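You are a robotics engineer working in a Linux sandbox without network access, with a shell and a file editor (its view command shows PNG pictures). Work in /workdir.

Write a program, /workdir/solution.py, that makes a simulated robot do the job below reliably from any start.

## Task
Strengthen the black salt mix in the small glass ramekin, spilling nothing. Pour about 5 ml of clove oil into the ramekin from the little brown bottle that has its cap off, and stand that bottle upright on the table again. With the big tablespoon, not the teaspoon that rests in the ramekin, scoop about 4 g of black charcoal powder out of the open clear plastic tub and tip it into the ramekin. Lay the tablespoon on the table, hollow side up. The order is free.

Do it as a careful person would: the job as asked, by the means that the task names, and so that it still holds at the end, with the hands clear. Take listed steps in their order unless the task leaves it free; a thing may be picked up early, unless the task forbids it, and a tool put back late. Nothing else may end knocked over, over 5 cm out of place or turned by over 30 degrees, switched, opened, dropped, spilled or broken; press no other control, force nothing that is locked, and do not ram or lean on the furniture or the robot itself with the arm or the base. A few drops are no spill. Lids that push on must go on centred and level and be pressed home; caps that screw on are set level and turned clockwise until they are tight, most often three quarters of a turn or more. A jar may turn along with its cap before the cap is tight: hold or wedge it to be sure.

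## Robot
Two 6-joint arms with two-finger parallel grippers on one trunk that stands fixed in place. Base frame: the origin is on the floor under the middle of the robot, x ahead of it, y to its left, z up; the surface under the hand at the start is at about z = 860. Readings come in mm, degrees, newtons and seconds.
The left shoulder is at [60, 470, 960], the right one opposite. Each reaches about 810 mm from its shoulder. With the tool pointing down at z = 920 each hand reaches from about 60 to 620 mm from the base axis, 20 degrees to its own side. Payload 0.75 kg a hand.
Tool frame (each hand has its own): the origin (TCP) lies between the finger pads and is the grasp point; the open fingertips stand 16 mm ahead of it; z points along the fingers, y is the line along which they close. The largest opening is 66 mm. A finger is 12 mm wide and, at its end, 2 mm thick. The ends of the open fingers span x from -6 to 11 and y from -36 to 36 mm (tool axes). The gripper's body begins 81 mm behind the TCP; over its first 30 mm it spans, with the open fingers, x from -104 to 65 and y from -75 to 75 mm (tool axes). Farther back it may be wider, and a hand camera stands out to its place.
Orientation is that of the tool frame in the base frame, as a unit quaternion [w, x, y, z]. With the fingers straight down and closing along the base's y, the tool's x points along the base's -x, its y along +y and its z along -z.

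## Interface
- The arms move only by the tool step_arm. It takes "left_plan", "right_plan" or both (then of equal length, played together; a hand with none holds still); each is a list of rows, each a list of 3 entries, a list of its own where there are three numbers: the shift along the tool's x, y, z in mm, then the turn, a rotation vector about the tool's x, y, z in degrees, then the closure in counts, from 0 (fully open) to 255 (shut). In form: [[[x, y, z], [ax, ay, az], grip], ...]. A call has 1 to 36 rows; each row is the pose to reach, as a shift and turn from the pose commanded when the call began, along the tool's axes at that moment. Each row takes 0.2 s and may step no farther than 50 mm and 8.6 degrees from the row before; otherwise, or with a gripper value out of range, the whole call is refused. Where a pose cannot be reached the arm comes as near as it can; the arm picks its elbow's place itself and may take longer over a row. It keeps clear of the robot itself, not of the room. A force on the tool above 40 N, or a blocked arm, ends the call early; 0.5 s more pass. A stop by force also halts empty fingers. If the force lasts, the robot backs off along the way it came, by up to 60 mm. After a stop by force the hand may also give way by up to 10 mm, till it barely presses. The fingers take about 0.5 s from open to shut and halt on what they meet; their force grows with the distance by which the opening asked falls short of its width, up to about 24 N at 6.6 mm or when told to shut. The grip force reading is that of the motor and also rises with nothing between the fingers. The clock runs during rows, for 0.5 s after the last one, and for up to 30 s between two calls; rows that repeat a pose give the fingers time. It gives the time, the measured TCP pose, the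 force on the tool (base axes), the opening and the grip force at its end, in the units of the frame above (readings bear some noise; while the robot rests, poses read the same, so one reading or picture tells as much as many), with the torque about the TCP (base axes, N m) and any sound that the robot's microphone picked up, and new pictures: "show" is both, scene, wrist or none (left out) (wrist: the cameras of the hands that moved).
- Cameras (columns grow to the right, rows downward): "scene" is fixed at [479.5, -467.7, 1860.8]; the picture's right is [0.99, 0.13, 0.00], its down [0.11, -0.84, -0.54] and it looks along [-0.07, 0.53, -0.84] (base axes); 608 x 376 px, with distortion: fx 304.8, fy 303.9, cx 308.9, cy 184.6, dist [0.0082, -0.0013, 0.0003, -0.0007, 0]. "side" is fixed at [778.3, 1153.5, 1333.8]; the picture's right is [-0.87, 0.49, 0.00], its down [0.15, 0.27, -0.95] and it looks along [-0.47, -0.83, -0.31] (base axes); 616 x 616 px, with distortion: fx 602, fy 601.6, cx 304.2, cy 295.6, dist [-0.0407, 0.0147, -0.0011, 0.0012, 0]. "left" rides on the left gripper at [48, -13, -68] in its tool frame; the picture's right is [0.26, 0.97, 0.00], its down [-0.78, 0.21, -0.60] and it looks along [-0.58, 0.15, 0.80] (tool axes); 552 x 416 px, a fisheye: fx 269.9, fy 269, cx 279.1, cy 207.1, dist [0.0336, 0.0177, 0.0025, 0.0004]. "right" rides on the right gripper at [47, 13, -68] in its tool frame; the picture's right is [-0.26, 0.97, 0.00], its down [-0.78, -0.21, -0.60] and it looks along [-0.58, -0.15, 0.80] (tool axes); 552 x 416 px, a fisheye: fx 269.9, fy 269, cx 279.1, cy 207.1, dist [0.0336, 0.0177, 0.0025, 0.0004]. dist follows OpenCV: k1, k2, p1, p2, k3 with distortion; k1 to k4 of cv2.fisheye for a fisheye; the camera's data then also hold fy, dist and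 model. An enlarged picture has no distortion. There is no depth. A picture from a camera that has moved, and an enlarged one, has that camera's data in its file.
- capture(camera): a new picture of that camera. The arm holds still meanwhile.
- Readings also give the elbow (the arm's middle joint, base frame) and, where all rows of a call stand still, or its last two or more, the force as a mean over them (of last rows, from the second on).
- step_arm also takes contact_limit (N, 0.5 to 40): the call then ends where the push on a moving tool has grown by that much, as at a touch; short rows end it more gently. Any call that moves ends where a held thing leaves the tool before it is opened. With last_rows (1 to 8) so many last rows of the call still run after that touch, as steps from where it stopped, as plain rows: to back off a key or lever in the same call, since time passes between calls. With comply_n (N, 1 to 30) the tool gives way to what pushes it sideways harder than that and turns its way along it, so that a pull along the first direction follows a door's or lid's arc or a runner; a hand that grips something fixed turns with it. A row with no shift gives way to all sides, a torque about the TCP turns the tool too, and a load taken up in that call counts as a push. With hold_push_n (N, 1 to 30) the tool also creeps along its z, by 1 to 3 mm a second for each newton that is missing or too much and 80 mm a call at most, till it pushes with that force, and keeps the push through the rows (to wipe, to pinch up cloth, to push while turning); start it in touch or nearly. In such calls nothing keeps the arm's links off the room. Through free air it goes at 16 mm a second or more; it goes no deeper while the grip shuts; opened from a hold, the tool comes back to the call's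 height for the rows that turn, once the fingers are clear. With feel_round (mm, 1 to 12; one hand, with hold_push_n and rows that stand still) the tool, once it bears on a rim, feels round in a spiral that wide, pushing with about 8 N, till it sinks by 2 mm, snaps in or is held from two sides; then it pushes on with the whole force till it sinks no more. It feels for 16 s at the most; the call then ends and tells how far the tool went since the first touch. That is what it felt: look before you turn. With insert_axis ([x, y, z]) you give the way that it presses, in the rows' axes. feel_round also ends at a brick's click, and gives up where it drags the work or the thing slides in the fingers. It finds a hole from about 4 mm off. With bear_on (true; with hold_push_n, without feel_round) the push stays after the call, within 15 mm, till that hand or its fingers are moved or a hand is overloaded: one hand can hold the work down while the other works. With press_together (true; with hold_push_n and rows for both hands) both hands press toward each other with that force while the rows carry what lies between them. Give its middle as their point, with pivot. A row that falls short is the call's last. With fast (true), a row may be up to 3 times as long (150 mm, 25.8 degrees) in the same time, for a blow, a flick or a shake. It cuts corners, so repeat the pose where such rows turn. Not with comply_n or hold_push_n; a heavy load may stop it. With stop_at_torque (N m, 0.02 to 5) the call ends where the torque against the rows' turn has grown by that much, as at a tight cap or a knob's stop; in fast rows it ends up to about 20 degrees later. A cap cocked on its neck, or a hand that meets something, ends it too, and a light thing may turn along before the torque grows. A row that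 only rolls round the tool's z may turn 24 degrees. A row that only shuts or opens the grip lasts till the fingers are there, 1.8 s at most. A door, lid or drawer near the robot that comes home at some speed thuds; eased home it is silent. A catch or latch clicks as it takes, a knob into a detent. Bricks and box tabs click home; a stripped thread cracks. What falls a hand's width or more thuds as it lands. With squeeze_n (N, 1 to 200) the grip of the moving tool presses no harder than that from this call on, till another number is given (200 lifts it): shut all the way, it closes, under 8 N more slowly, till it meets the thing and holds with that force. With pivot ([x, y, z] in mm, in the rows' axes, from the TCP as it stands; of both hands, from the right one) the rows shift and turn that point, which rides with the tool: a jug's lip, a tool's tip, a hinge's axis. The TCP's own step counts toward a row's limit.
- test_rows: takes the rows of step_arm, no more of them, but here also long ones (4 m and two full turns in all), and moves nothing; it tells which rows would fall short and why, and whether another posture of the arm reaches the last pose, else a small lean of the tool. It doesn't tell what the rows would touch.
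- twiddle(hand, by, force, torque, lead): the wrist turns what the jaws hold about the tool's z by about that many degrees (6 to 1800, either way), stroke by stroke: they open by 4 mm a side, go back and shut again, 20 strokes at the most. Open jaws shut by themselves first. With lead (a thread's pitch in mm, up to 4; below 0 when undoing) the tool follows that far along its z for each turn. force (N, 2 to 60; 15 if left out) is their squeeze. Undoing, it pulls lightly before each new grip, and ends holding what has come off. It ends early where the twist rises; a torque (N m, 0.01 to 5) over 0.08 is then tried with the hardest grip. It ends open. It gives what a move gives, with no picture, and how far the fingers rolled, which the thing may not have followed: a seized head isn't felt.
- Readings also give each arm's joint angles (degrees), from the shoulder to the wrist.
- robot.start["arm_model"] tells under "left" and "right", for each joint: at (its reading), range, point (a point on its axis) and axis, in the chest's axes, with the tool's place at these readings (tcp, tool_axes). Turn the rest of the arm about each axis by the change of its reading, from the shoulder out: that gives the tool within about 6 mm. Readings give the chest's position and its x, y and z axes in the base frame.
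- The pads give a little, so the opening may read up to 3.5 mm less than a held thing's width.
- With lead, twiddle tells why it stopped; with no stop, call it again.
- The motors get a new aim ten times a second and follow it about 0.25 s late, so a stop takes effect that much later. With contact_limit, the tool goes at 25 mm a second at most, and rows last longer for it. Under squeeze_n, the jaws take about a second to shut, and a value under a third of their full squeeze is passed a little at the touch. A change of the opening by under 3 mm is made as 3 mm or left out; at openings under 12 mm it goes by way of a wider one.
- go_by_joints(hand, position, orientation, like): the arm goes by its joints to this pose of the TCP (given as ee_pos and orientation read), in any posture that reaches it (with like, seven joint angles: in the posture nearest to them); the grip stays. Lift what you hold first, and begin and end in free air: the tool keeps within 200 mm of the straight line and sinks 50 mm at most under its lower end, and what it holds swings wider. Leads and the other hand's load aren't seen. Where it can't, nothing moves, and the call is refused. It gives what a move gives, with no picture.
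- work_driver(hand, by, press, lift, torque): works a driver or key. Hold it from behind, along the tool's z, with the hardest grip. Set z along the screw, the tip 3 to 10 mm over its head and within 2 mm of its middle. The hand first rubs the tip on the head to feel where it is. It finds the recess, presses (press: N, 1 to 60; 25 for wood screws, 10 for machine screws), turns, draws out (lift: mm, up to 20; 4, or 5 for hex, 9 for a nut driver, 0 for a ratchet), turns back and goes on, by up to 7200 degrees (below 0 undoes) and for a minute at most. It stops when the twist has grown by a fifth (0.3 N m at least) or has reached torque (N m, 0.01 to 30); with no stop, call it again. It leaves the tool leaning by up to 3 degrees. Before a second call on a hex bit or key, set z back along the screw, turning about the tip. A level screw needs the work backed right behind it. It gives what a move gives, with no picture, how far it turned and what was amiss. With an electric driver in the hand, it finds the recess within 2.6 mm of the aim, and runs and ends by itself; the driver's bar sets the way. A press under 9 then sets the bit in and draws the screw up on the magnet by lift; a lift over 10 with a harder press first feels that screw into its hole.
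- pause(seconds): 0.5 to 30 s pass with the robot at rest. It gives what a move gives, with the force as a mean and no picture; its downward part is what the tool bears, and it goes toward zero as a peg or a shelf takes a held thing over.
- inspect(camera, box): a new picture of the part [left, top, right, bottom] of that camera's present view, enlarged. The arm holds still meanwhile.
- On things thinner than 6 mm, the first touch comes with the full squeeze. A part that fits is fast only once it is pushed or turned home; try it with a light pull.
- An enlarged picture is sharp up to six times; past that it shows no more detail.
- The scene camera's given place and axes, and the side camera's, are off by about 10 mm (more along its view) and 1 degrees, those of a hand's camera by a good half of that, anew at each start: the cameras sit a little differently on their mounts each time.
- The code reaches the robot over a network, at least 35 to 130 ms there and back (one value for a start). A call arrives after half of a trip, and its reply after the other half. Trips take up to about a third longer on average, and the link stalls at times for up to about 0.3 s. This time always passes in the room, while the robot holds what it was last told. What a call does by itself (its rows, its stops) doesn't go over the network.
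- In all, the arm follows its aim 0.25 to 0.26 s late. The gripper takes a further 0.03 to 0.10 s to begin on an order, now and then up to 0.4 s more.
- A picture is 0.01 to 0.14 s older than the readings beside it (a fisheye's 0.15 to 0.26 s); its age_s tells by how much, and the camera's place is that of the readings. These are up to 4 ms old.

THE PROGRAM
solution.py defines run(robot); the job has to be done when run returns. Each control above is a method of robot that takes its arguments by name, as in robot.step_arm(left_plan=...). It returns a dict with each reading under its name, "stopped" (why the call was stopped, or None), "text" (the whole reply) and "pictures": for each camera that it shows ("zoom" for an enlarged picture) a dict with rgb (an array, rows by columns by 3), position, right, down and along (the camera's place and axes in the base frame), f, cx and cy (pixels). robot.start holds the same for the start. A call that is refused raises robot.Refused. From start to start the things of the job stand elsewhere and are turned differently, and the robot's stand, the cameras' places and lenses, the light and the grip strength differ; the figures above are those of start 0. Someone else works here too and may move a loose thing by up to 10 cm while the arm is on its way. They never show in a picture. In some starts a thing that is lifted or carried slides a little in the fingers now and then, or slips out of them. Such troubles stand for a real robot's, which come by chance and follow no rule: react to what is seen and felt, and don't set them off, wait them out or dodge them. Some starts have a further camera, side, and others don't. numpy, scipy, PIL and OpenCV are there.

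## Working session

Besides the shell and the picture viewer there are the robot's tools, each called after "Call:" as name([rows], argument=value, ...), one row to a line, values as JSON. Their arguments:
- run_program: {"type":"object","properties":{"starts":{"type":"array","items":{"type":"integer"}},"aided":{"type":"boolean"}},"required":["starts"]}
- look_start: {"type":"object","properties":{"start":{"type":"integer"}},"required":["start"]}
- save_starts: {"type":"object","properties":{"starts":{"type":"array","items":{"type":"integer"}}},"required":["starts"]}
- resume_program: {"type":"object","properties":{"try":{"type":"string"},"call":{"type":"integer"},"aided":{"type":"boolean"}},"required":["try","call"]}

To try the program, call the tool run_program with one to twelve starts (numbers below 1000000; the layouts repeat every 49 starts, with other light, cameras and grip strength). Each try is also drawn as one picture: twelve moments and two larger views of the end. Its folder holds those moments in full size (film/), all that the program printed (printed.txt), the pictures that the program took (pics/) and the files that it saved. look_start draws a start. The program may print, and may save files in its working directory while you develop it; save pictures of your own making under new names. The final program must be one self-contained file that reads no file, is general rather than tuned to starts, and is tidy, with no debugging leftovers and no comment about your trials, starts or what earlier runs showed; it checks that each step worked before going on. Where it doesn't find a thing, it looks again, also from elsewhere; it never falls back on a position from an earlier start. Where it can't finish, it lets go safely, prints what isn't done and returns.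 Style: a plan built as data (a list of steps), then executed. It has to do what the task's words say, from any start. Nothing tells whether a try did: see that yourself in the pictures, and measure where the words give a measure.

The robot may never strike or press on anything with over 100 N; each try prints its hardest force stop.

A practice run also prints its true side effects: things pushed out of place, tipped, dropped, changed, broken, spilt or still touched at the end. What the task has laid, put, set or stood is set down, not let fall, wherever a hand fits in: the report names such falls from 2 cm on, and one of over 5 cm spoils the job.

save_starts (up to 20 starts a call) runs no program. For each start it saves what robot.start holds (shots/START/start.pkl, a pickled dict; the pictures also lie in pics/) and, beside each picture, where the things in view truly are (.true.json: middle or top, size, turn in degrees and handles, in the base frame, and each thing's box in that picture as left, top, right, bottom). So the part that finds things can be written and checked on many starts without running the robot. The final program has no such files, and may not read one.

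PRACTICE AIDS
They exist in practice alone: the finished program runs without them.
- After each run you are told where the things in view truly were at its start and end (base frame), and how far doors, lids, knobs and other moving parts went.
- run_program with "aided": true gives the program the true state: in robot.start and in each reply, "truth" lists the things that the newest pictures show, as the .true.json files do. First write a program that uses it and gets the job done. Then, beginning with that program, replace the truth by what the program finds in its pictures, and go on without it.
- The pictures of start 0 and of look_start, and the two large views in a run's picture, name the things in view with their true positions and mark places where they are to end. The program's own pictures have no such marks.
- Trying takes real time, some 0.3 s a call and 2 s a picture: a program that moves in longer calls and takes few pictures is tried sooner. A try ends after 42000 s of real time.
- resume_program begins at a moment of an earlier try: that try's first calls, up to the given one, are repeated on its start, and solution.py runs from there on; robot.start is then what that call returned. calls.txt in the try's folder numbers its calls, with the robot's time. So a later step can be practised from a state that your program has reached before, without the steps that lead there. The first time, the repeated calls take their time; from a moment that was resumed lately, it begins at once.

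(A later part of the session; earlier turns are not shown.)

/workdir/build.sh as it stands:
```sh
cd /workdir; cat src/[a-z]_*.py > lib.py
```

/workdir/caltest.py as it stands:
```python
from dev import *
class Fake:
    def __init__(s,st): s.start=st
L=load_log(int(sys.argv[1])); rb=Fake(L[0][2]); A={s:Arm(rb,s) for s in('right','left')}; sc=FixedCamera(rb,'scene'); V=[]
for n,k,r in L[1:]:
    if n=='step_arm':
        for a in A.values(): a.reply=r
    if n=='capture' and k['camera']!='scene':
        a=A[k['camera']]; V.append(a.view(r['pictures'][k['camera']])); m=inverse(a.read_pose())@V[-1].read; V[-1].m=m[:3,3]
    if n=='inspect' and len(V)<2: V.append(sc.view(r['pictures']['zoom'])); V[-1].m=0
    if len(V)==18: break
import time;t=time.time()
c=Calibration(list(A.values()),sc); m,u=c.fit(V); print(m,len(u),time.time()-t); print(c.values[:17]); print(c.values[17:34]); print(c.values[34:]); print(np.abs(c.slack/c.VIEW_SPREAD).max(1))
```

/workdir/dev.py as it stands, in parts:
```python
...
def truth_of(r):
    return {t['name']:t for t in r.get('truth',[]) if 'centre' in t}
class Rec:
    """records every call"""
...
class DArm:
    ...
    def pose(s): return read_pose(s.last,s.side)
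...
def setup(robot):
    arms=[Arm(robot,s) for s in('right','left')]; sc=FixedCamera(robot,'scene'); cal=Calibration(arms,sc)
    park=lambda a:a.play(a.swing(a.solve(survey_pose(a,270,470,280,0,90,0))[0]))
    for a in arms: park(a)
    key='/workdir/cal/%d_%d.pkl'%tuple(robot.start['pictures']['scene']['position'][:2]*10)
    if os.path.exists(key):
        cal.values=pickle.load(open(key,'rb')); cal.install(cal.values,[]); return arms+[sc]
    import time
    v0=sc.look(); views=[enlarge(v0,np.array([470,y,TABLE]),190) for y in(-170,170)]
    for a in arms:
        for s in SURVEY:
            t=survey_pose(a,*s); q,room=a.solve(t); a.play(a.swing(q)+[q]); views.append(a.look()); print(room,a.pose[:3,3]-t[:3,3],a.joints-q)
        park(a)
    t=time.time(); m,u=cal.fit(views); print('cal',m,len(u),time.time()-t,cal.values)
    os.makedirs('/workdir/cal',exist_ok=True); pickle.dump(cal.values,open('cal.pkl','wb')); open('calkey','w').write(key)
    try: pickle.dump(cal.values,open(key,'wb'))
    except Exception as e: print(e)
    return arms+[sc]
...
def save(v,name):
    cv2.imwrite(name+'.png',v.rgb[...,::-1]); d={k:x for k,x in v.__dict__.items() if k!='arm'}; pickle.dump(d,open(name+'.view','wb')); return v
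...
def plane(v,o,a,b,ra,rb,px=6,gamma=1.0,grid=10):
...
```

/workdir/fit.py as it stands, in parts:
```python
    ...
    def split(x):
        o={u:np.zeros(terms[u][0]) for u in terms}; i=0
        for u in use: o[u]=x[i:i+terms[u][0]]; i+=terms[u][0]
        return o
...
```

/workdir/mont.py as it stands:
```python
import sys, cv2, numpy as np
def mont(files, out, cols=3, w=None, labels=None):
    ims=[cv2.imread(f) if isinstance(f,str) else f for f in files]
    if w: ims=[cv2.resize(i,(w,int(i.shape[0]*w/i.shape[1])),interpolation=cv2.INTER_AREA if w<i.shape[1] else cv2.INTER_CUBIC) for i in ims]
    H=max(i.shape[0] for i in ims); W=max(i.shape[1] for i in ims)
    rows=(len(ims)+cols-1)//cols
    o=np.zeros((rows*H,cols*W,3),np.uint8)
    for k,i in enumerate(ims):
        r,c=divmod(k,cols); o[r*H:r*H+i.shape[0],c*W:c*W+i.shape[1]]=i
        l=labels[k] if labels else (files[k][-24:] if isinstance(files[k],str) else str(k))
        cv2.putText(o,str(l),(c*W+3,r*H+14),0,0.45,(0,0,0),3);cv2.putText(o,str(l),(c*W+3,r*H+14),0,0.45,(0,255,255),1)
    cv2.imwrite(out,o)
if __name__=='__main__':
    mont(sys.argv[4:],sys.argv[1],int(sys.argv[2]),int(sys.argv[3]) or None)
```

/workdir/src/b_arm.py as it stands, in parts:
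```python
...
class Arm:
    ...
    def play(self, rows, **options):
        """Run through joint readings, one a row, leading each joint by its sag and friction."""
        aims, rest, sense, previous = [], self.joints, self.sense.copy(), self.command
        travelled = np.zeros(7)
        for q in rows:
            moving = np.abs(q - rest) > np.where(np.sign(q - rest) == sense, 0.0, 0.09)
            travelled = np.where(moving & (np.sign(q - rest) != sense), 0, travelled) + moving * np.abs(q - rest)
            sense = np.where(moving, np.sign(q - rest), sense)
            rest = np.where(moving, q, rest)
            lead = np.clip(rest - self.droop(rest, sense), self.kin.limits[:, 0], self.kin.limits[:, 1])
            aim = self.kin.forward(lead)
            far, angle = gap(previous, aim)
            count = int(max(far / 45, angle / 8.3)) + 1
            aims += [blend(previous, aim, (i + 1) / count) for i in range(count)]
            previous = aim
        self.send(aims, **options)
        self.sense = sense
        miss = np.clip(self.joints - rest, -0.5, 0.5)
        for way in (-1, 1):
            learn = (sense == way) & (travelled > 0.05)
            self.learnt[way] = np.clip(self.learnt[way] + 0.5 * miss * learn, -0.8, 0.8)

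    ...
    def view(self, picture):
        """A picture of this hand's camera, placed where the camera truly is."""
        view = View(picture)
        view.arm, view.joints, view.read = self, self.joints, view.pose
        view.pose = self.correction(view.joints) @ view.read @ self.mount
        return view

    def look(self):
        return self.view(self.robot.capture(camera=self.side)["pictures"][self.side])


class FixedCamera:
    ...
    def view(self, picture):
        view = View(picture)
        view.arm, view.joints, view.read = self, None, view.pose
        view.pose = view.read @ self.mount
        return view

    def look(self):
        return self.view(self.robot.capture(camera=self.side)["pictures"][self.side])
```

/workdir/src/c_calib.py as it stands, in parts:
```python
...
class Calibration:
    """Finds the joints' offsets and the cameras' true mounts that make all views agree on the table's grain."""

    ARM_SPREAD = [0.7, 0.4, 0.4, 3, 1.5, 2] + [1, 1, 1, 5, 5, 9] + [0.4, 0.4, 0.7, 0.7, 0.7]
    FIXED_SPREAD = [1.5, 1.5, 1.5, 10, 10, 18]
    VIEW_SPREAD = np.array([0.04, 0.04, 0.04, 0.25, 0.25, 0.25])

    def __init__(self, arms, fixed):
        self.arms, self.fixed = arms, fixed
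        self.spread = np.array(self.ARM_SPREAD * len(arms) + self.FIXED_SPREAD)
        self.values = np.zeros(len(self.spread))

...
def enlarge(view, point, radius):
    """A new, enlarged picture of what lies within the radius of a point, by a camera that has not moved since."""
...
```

View /workdir/v/a.jpg

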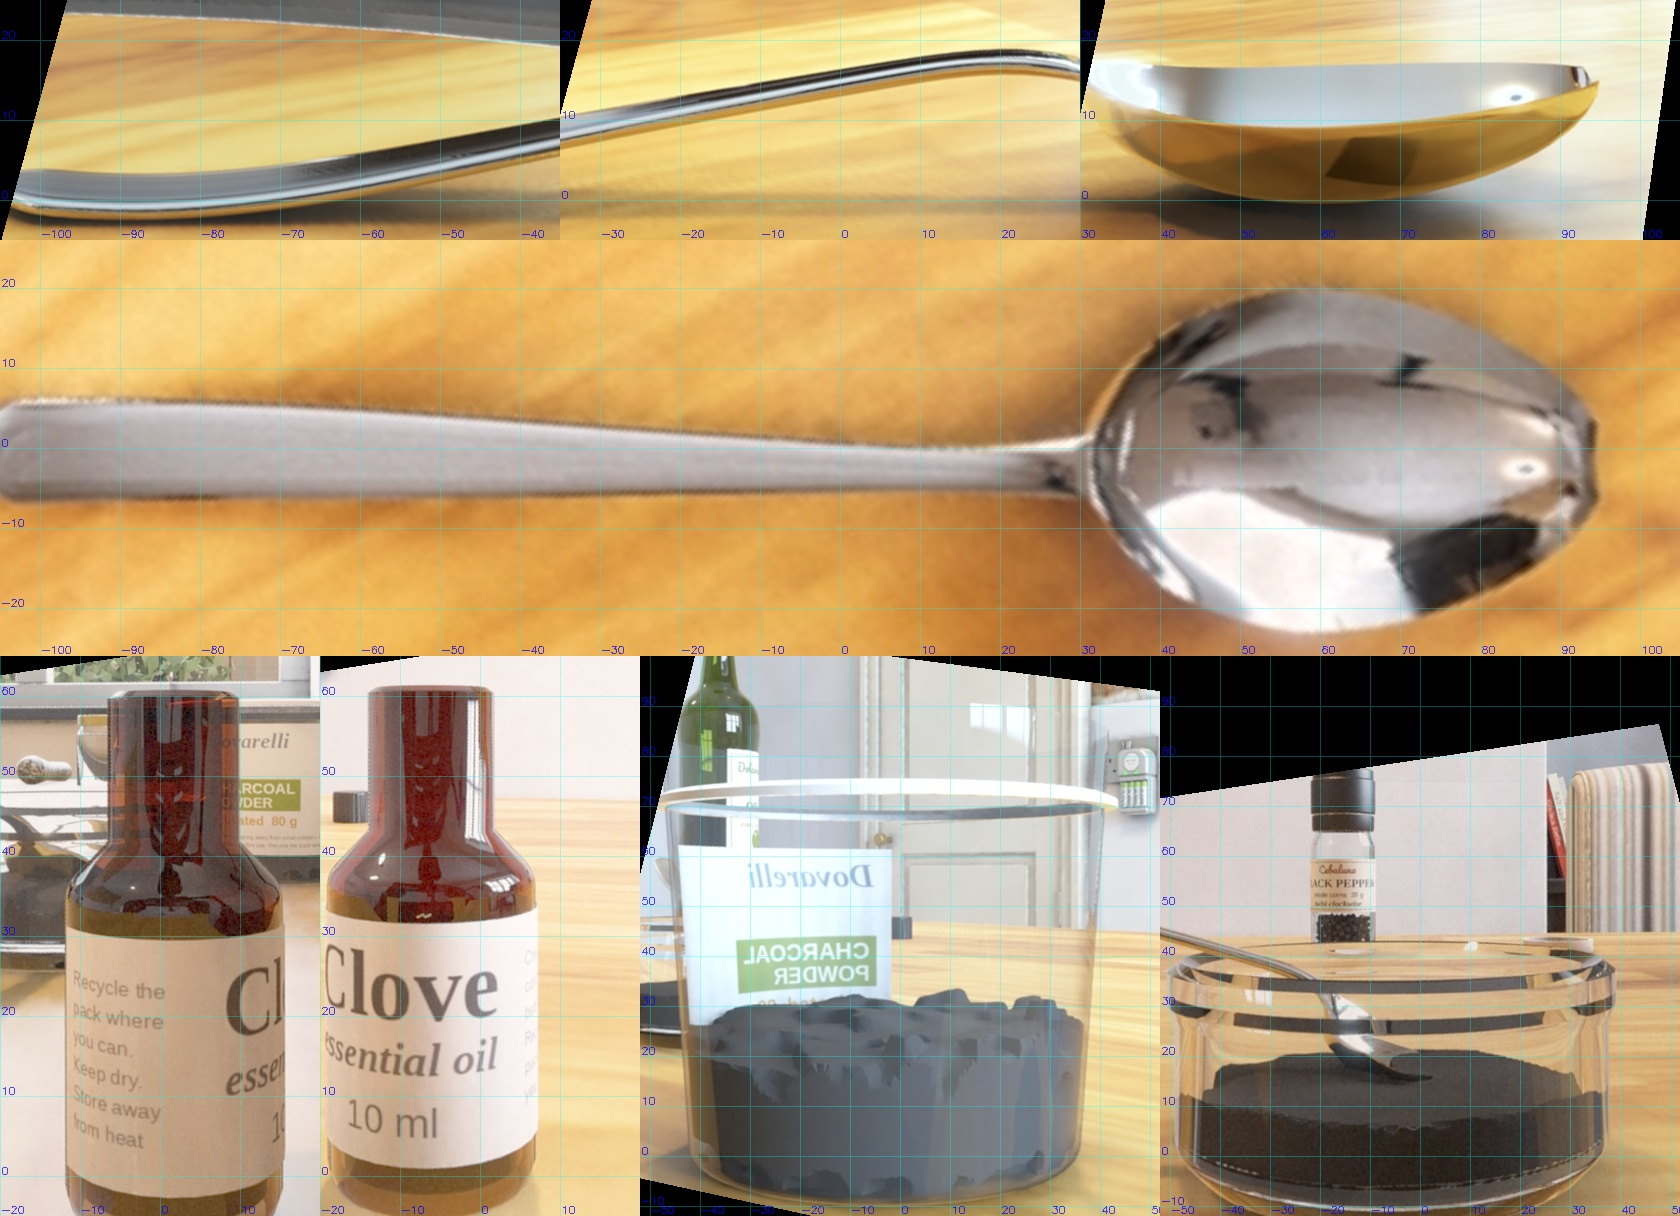

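```bash
cd /workdir && export OMP_NUM_THREADS=1; sed -i 's/\[0.4, 0.4, 0.7, 0.7, 0.7\]/[0.4, 0.4, 3, 3, 3]/' src/c_calib.py; python3 - <<'E'
s=open('src/b_arm.py').read()
s=s.replace("learn = (sense == way) & (travelled > 0.05)","learn = (sense == way) & (travelled > 0.05) & (np.abs(self.joints - rest).max() < 1.0)")
open('src/b_arm.py','w').write(s)
s=open('dev.py').read()
s=s.replace("; print(room,a.pose[:3,3]-t[:3,3],a.joints-q)","").replace("    os.makedirs('/workdir/cal'","    print(np.abs(cal.slack/cal.VIEW_SPREAD).max(1))\n    for i,v in enumerate([sc.view(robot.capture(camera='scene')['pictures']['scene'])]+views): v.side=v.arm.side; save(v,'sv%02d'%i)\n    os.makedirs('/workdir/cal'")
open('dev.py','w').write(s)
E
sh build.sh; python3 caltest.py 7; rm cal/*
cat > solution.py <<'E'
import sys; sys.path.insert(0,'/workdir')
from dev import *
def run(robot):
    robot=Rec(robot); sys.stdout=open('out.txt','w',1)
    R,L,sc=setup(robot); tr=truth_of(robot.start)
    v0=sc.look()
    for n,k,r in(('S','tablespoon',110),('B','clove oil bottle',50),('T','charcoal tub',70),('K','glass ramekin',70)): save(enlarge(v0,np.array(tr[k]['centre']),r),'sc_'+n)
E
```

```text
0.28528594048501454 17 8.324015855789185
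[-0.06 -0.18  0.19  1.44 -1.02 -1.06 -0.62  0.31  0.08 -4.12 -4.87 -9.9   0.21  0.06  0.19  1.24 -1.41]
[ 0.94  0.08 -0.15 -4.51  1.47 -2.47 -0.36 -0.6   0.66 -4.47  2.35 16.07  0.57  0.04 -0.2  -1.88  0.56]
[-0.18 -0.59 -1.25  6.92  0.6  -0.  ]
[ 0.21  0.2   0.82  1.56  1.23  0.63  0.7   0.84  1.34  0.94  1.09  1.35  2.07  1.9   1.91 11.08  2.28  1.2 ]
```

Call:
run_program(starts=[0,1,2,8,13,26], aided=true)

```text
start 0: the program ran to its end; ended at 85 s after 45 calls; force stops 0; side effects: none; picture: runs/008_start0/film.png
truly, at the start (base frame, mm): clove oil bottle middle [541.0, 445.0, 890.0], turned -84.0 degrees; glass ramekin middle [500.0, 171.0, 879.0], turned -90.0 degrees; oak table top [712.0, -236.0, 860.0], turned -89.0 degrees; tablespoon middle [579.0, -240.0, 869.0], turned -91.0 degrees; charcoal tub middle [413.0, 19.0, 902.0], turned 37.0 degrees; teaspoon middle [512.0, 207.0, 897.0], turned -106.0 degrees
truly, at the end (base frame, mm): clove oil bottle middle [541.0, 445.0, 890.0], turned -84.0 degrees; glass ramekin middle [500.0, 171.0, 879.0], turned -90.0 degrees; oak table top [712.0, -236.0, 860.0], turned -89.0 degrees; tablespoon middle [579.0, -240.0, 869.0], turned -91.0 degrees; charcoal tub middle [413.0, 19.0, 902.0], turned 37.0 degrees; teaspoon middle [512.0, 207.0, 897.0], turned -106.0 degrees
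truly, parts that move: cauldron handle turns from 0 (shut) to 207 (open) degrees: -0 at the start, -0 to -0 on the way, -0 at the end

start 1: the program ran to its end; ended at 83 s after 45 calls; force stops 0; side effects: none; picture: runs/008_start1/film.png
truly, at the start (base frame, mm): clove oil bottle middle [357.0, 316.0, 890.0], turned -107.0 degrees; glass ramekin middle [284.0, 50.0, 879.0], turned -90.0 degrees; oak table top [662.0, -236.0, 860.0], turned -89.0 degrees; tablespoon middle [390.0, -342.0, 869.0], turned -82.0 degrees; charcoal tub middle [251.0, -63.0, 902.0], turned 100.0 degrees; teaspoon middle [296.0, 86.0, 897.0], turned -106.0 degrees
truly, at the end (base frame, mm): clove oil bottle middle [357.0, 316.0, 890.0], turned -107.0 degrees; glass ramekin middle [284.0, 50.0, 879.0], turned -90.0 degrees; oak table top [662.0, -236.0, 860.0], turned -89.0 degrees; tablespoon middle [390.0, -342.0, 869.0], turned -82.0 degrees; charcoal tub middle [251.0, -63.0, 902.0], turned 100.0 degrees
truly, parts that move: cauldron handle turns from 0 (shut) to 207 (open) degrees: -0 at the start, -0 to -0 on the way, -0 at the end; grinder head turns from 0 (shut) to 360 (open) degrees: 0 at the start, 0 to 0 on the way, 0 at the end

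start 2: the program ran to its end; ended at 85 s after 45 calls; force stops 0; side effects: none; picture: runs/008_start2/film.png
truly, at the start (base frame, mm): clove oil bottle middle [228.0, 107.0, 890.0], turned -34.0 degrees; glass ramekin middle [283.0, 0.0, 879.0], turned -90.0 degrees; oak table top [662.0, -286.0, 860.0], turned -89.0 degrees; tablespoon middle [309.0, -287.0, 869.0], turned 170.0 degrees; charcoal tub middle [376.0, -127.0, 902.0], turned -124.0 degrees; teaspoon middle [295.0, 36.0, 897.0], turned -106.0 degrees
truly, at the end (base frame, mm): clove oil bottle middle [228.0, 107.0, 890.0], turned -34.0 degrees; glass ramekin middle [283.0, 0.0, 879.0], turned -90.0 degrees; oak table top [662.0, -286.0, 860.0], turned -89.0 degrees; tablespoon middle [309.0, -287.0, 869.0], turned 170.0 degrees; charcoal tub middle [376.0, -127.0, 902.0], turned -124.0 degrees
truly, parts that move: cauldron handle turns from 0 (shut) to 207 (open) degrees: -0 at the start, -0 to -0 on the way, -0 at the end; grinder head turns from 0 (shut) to 360 (open) degrees: 0 at the start, 0 to 0 on the way, 0 at the end

start 8: the program ran to its end; ended at 81 s after 45 calls; force stops 0; side effects: none; picture: runs/008_start8/film.png
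truly, at the start (base frame, mm): clove oil bottle middle [576.0, 297.0, 890.0], turned -154.0 degrees; glass ramekin middle [500.0, 54.0, 879.0], turned -90.0 degrees; oak table top [712.0, -186.0, 860.0], turned -89.0 degrees; tablespoon middle [521.0, -372.0, 869.0], turned -60.0 degrees; charcoal tub middle [399.0, -159.0, 902.0], turned -87.0 degrees; teaspoon middle [512.0, 90.0, 897.0], turned -106.0 degrees
truly, at the end (base frame, mm): clove oil bottle middle [576.0, 297.0, 890.0], turned -154.0 degrees; glass ramekin middle [500.0, 54.0, 879.0], turned -90.0 degrees; oak table top [712.0, -186.0, 860.0], turned -89.0 degrees; tablespoon middle [521.0, -372.0, 869.0], turned -60.0 degrees; charcoal tub middle [399.0, -159.0, 902.0], turned -87.0 degrees
truly, parts that move: cauldron handle turns from 0 (shut) to 207 (open) degrees: -0 at the start, -0 to -0 on the way, -0 at the end

start 13: the program ran to its end; ended at 81 s after 45 calls; force stops 0; side effects: none; picture: runs/008_start13/film.png
truly, at the start (base frame, mm): clove oil bottle middle [614.0, 172.0, 890.0], turned 132.0 degrees; glass ramekin middle [500.0, 129.0, 879.0], turned -90.0 degrees; oak table top [712.0, -286.0, 860.0], turned -89.0 degrees; tablespoon middle [526.0, -162.0, 869.0], turned 141.0 degrees; charcoal tub middle [523.0, 14.0, 902.0], turned 84.0 degrees; teaspoon middle [512.0, 165.0, 897.0], turned -106.0 degrees
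truly, at the end (base frame, mm): clove oil bottle middle [614.0, 172.0, 890.0], turned 132.0 degrees; glass ramekin middle [500.0, 129.0, 879.0], turned -90.0 degrees; oak table top [712.0, -286.0, 860.0], turned -89.0 degrees; tablespoon middle [526.0, -162.0, 869.0], turned 141.0 degrees; charcoal tub middle [523.0, 14.0, 902.0], turned 84.0 degrees
truly, parts that move: cauldron handle turns from 0 (shut) to 207 (open) degrees: -0 at the start, -0 to -0 on the way, -0 at the end

start 26: the program ran to its end; ended at 81 s after 45 calls; force stops 0; side effects: none; picture: runs/008_start26/film.png
truly, at the start (base frame, mm): clove oil bottle middle [503.0, 69.0, 890.0], turned 49.0 degrees; glass ramekin middle [420.0, 0.0, 879.0], turned -90.0 degrees; oak table top [712.0, -286.0, 860.0], turned -89.0 degrees; tablespoon middle [413.0, -432.0, 869.0], turned -60.0 degrees; charcoal tub middle [456.0, -176.0, 902.0], turned -144.0 degrees; teaspoon middle [432.0, 36.0, 897.0], turned -106.0 degrees; olive oil cap middle [805.0, 534.0, 1129.0], turned 30.0 degrees; olive oil bottle middle [805.0, 534.0, 998.0], turned 30.0 degrees
truly, at the end (base frame, mm): clove oil bottle middle [503.0, 69.0, 890.0], turned 49.0 degrees; glass ramekin middle [420.0, 0.0, 879.0], turned -90.0 degrees; oak table top [712.0, -286.0, 860.0], turned -89.0 degrees; tablespoon middle [413.0, -432.0, 869.0], turned -60.0 degrees; charcoal tub middle [456.0, -176.0, 902.0], turned -144.0 degrees
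truly, parts that move: cauldron handle turns from 0 (shut) to 207 (open) degrees: -0 at the start, -0 to -0 on the way, -0 at the end; grinder head turns from 0 (shut) to 360 (open) degrees: 0 at the start, 0 to 0 on the way, 0 at the end
```

```bash
cd /workdir; python3 - <<'E'
from dev import *
from mont import mont
np.set_printoptions(precision=1)
ims=[]
for d in sorted(glob.glob('runs/008*')):
    o=open(d+'/out.txt').read(); v=pickle.load(open(d+'/cal.pkl','rb'))
    print(d[8:],o[4:8],'br/bt',v[12:17],v[29:34],'off',v[:6],v[17:23]); print('   ',np.array(o.strip().split('\n')[-1][1:-1].split(),float).round().astype(int))
    ims+=[cv2.imread(d+'/sc_%s.png'%n) for n in 'SBTK']
mont(ims,'v/a.jpg',4,440)
E
```

```text
_start0 0.31 br/bt [ 0.1  0.2 -1.7 -1.3 -0.2] [ 0.1  0.4 -0.   1.1  0.6] off [-0.2 -0.1 -0.2  1.6 -2.7  2.2] [ 0.2 -0.2 -0.3 -1.4 -0.7  1.8]
    [1 1 1 1 1 1 2 1 1 1 1 1 2 3 1 7 2 3]
_start1 0.24 br/bt [ 0.3  0.6  2.8  0.2 -1.3] [ 0.3  0.1 -2.1 -0.5  0.3] off [-0.8 -0.3 -0.4  1.3  3.9 -2. ] [ 1.4 -0.2 -0.  -2.9 -0.2  1.1]
    [0 0 1 1 9 2 3 4 2 6 1 2 2 2 1 1 2 1]
_start13 0.27 br/bt [ 0.1 -0.3  2.4  1.6 -0.5] [ 0.2 -0.1 -1.8 -0.7  0.4] off [-0.1  0.3 -0.   0.2  0.7  1.4] [ 1.   0.2 -0.2 -3.  -0.9 -0.3]
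    [0 0 1 2 4 1 1 1 1 1 1 1 3 2 2 2 1 1]
_start2 0.19 br/bt [ 0.1  0.2  1.  -0.3 -1.4] [-0.1 -0.  -1.   0.6 -0. ] off [-0.3 -0.1 -0.1 -0.9  1.6  1.7] [ 0.7  0.2 -0.3 -0.1 -2.1  0.9]
    [1 1 1 1 1 1 1 1 1 1 1 1 1 1 1 1 1 1]
_start26 0.24 br/bt [ 0.2 -0.3 -2.2 -2.3 -0.7] [-0.1  0.3  2.   1.3  0.4] off [-0.1  0.3  0.   2.6 -2.6 -0.2] [-0.8 -0.3 -0.1  0.1  2.3  1.4]
    [0 0 1 1 2 1 2 1 1 1 3 1 1 2 2 1 1 4]
_start8 0.25 br/bt [-0.  -0.3 -0.2  1.5 -1.9] [ 0.1  0.1  0.2 -2.   0.3] off [ 0.7  0.3 -0.3 -1.9 -0.2 -0.8] [ 0.9 -0.2  0.1 -2.8 -0.4 -1.2]
    [0 0 1 1 4 2 1 2 4 1 2 1 1 2 5 7 2 2]
```

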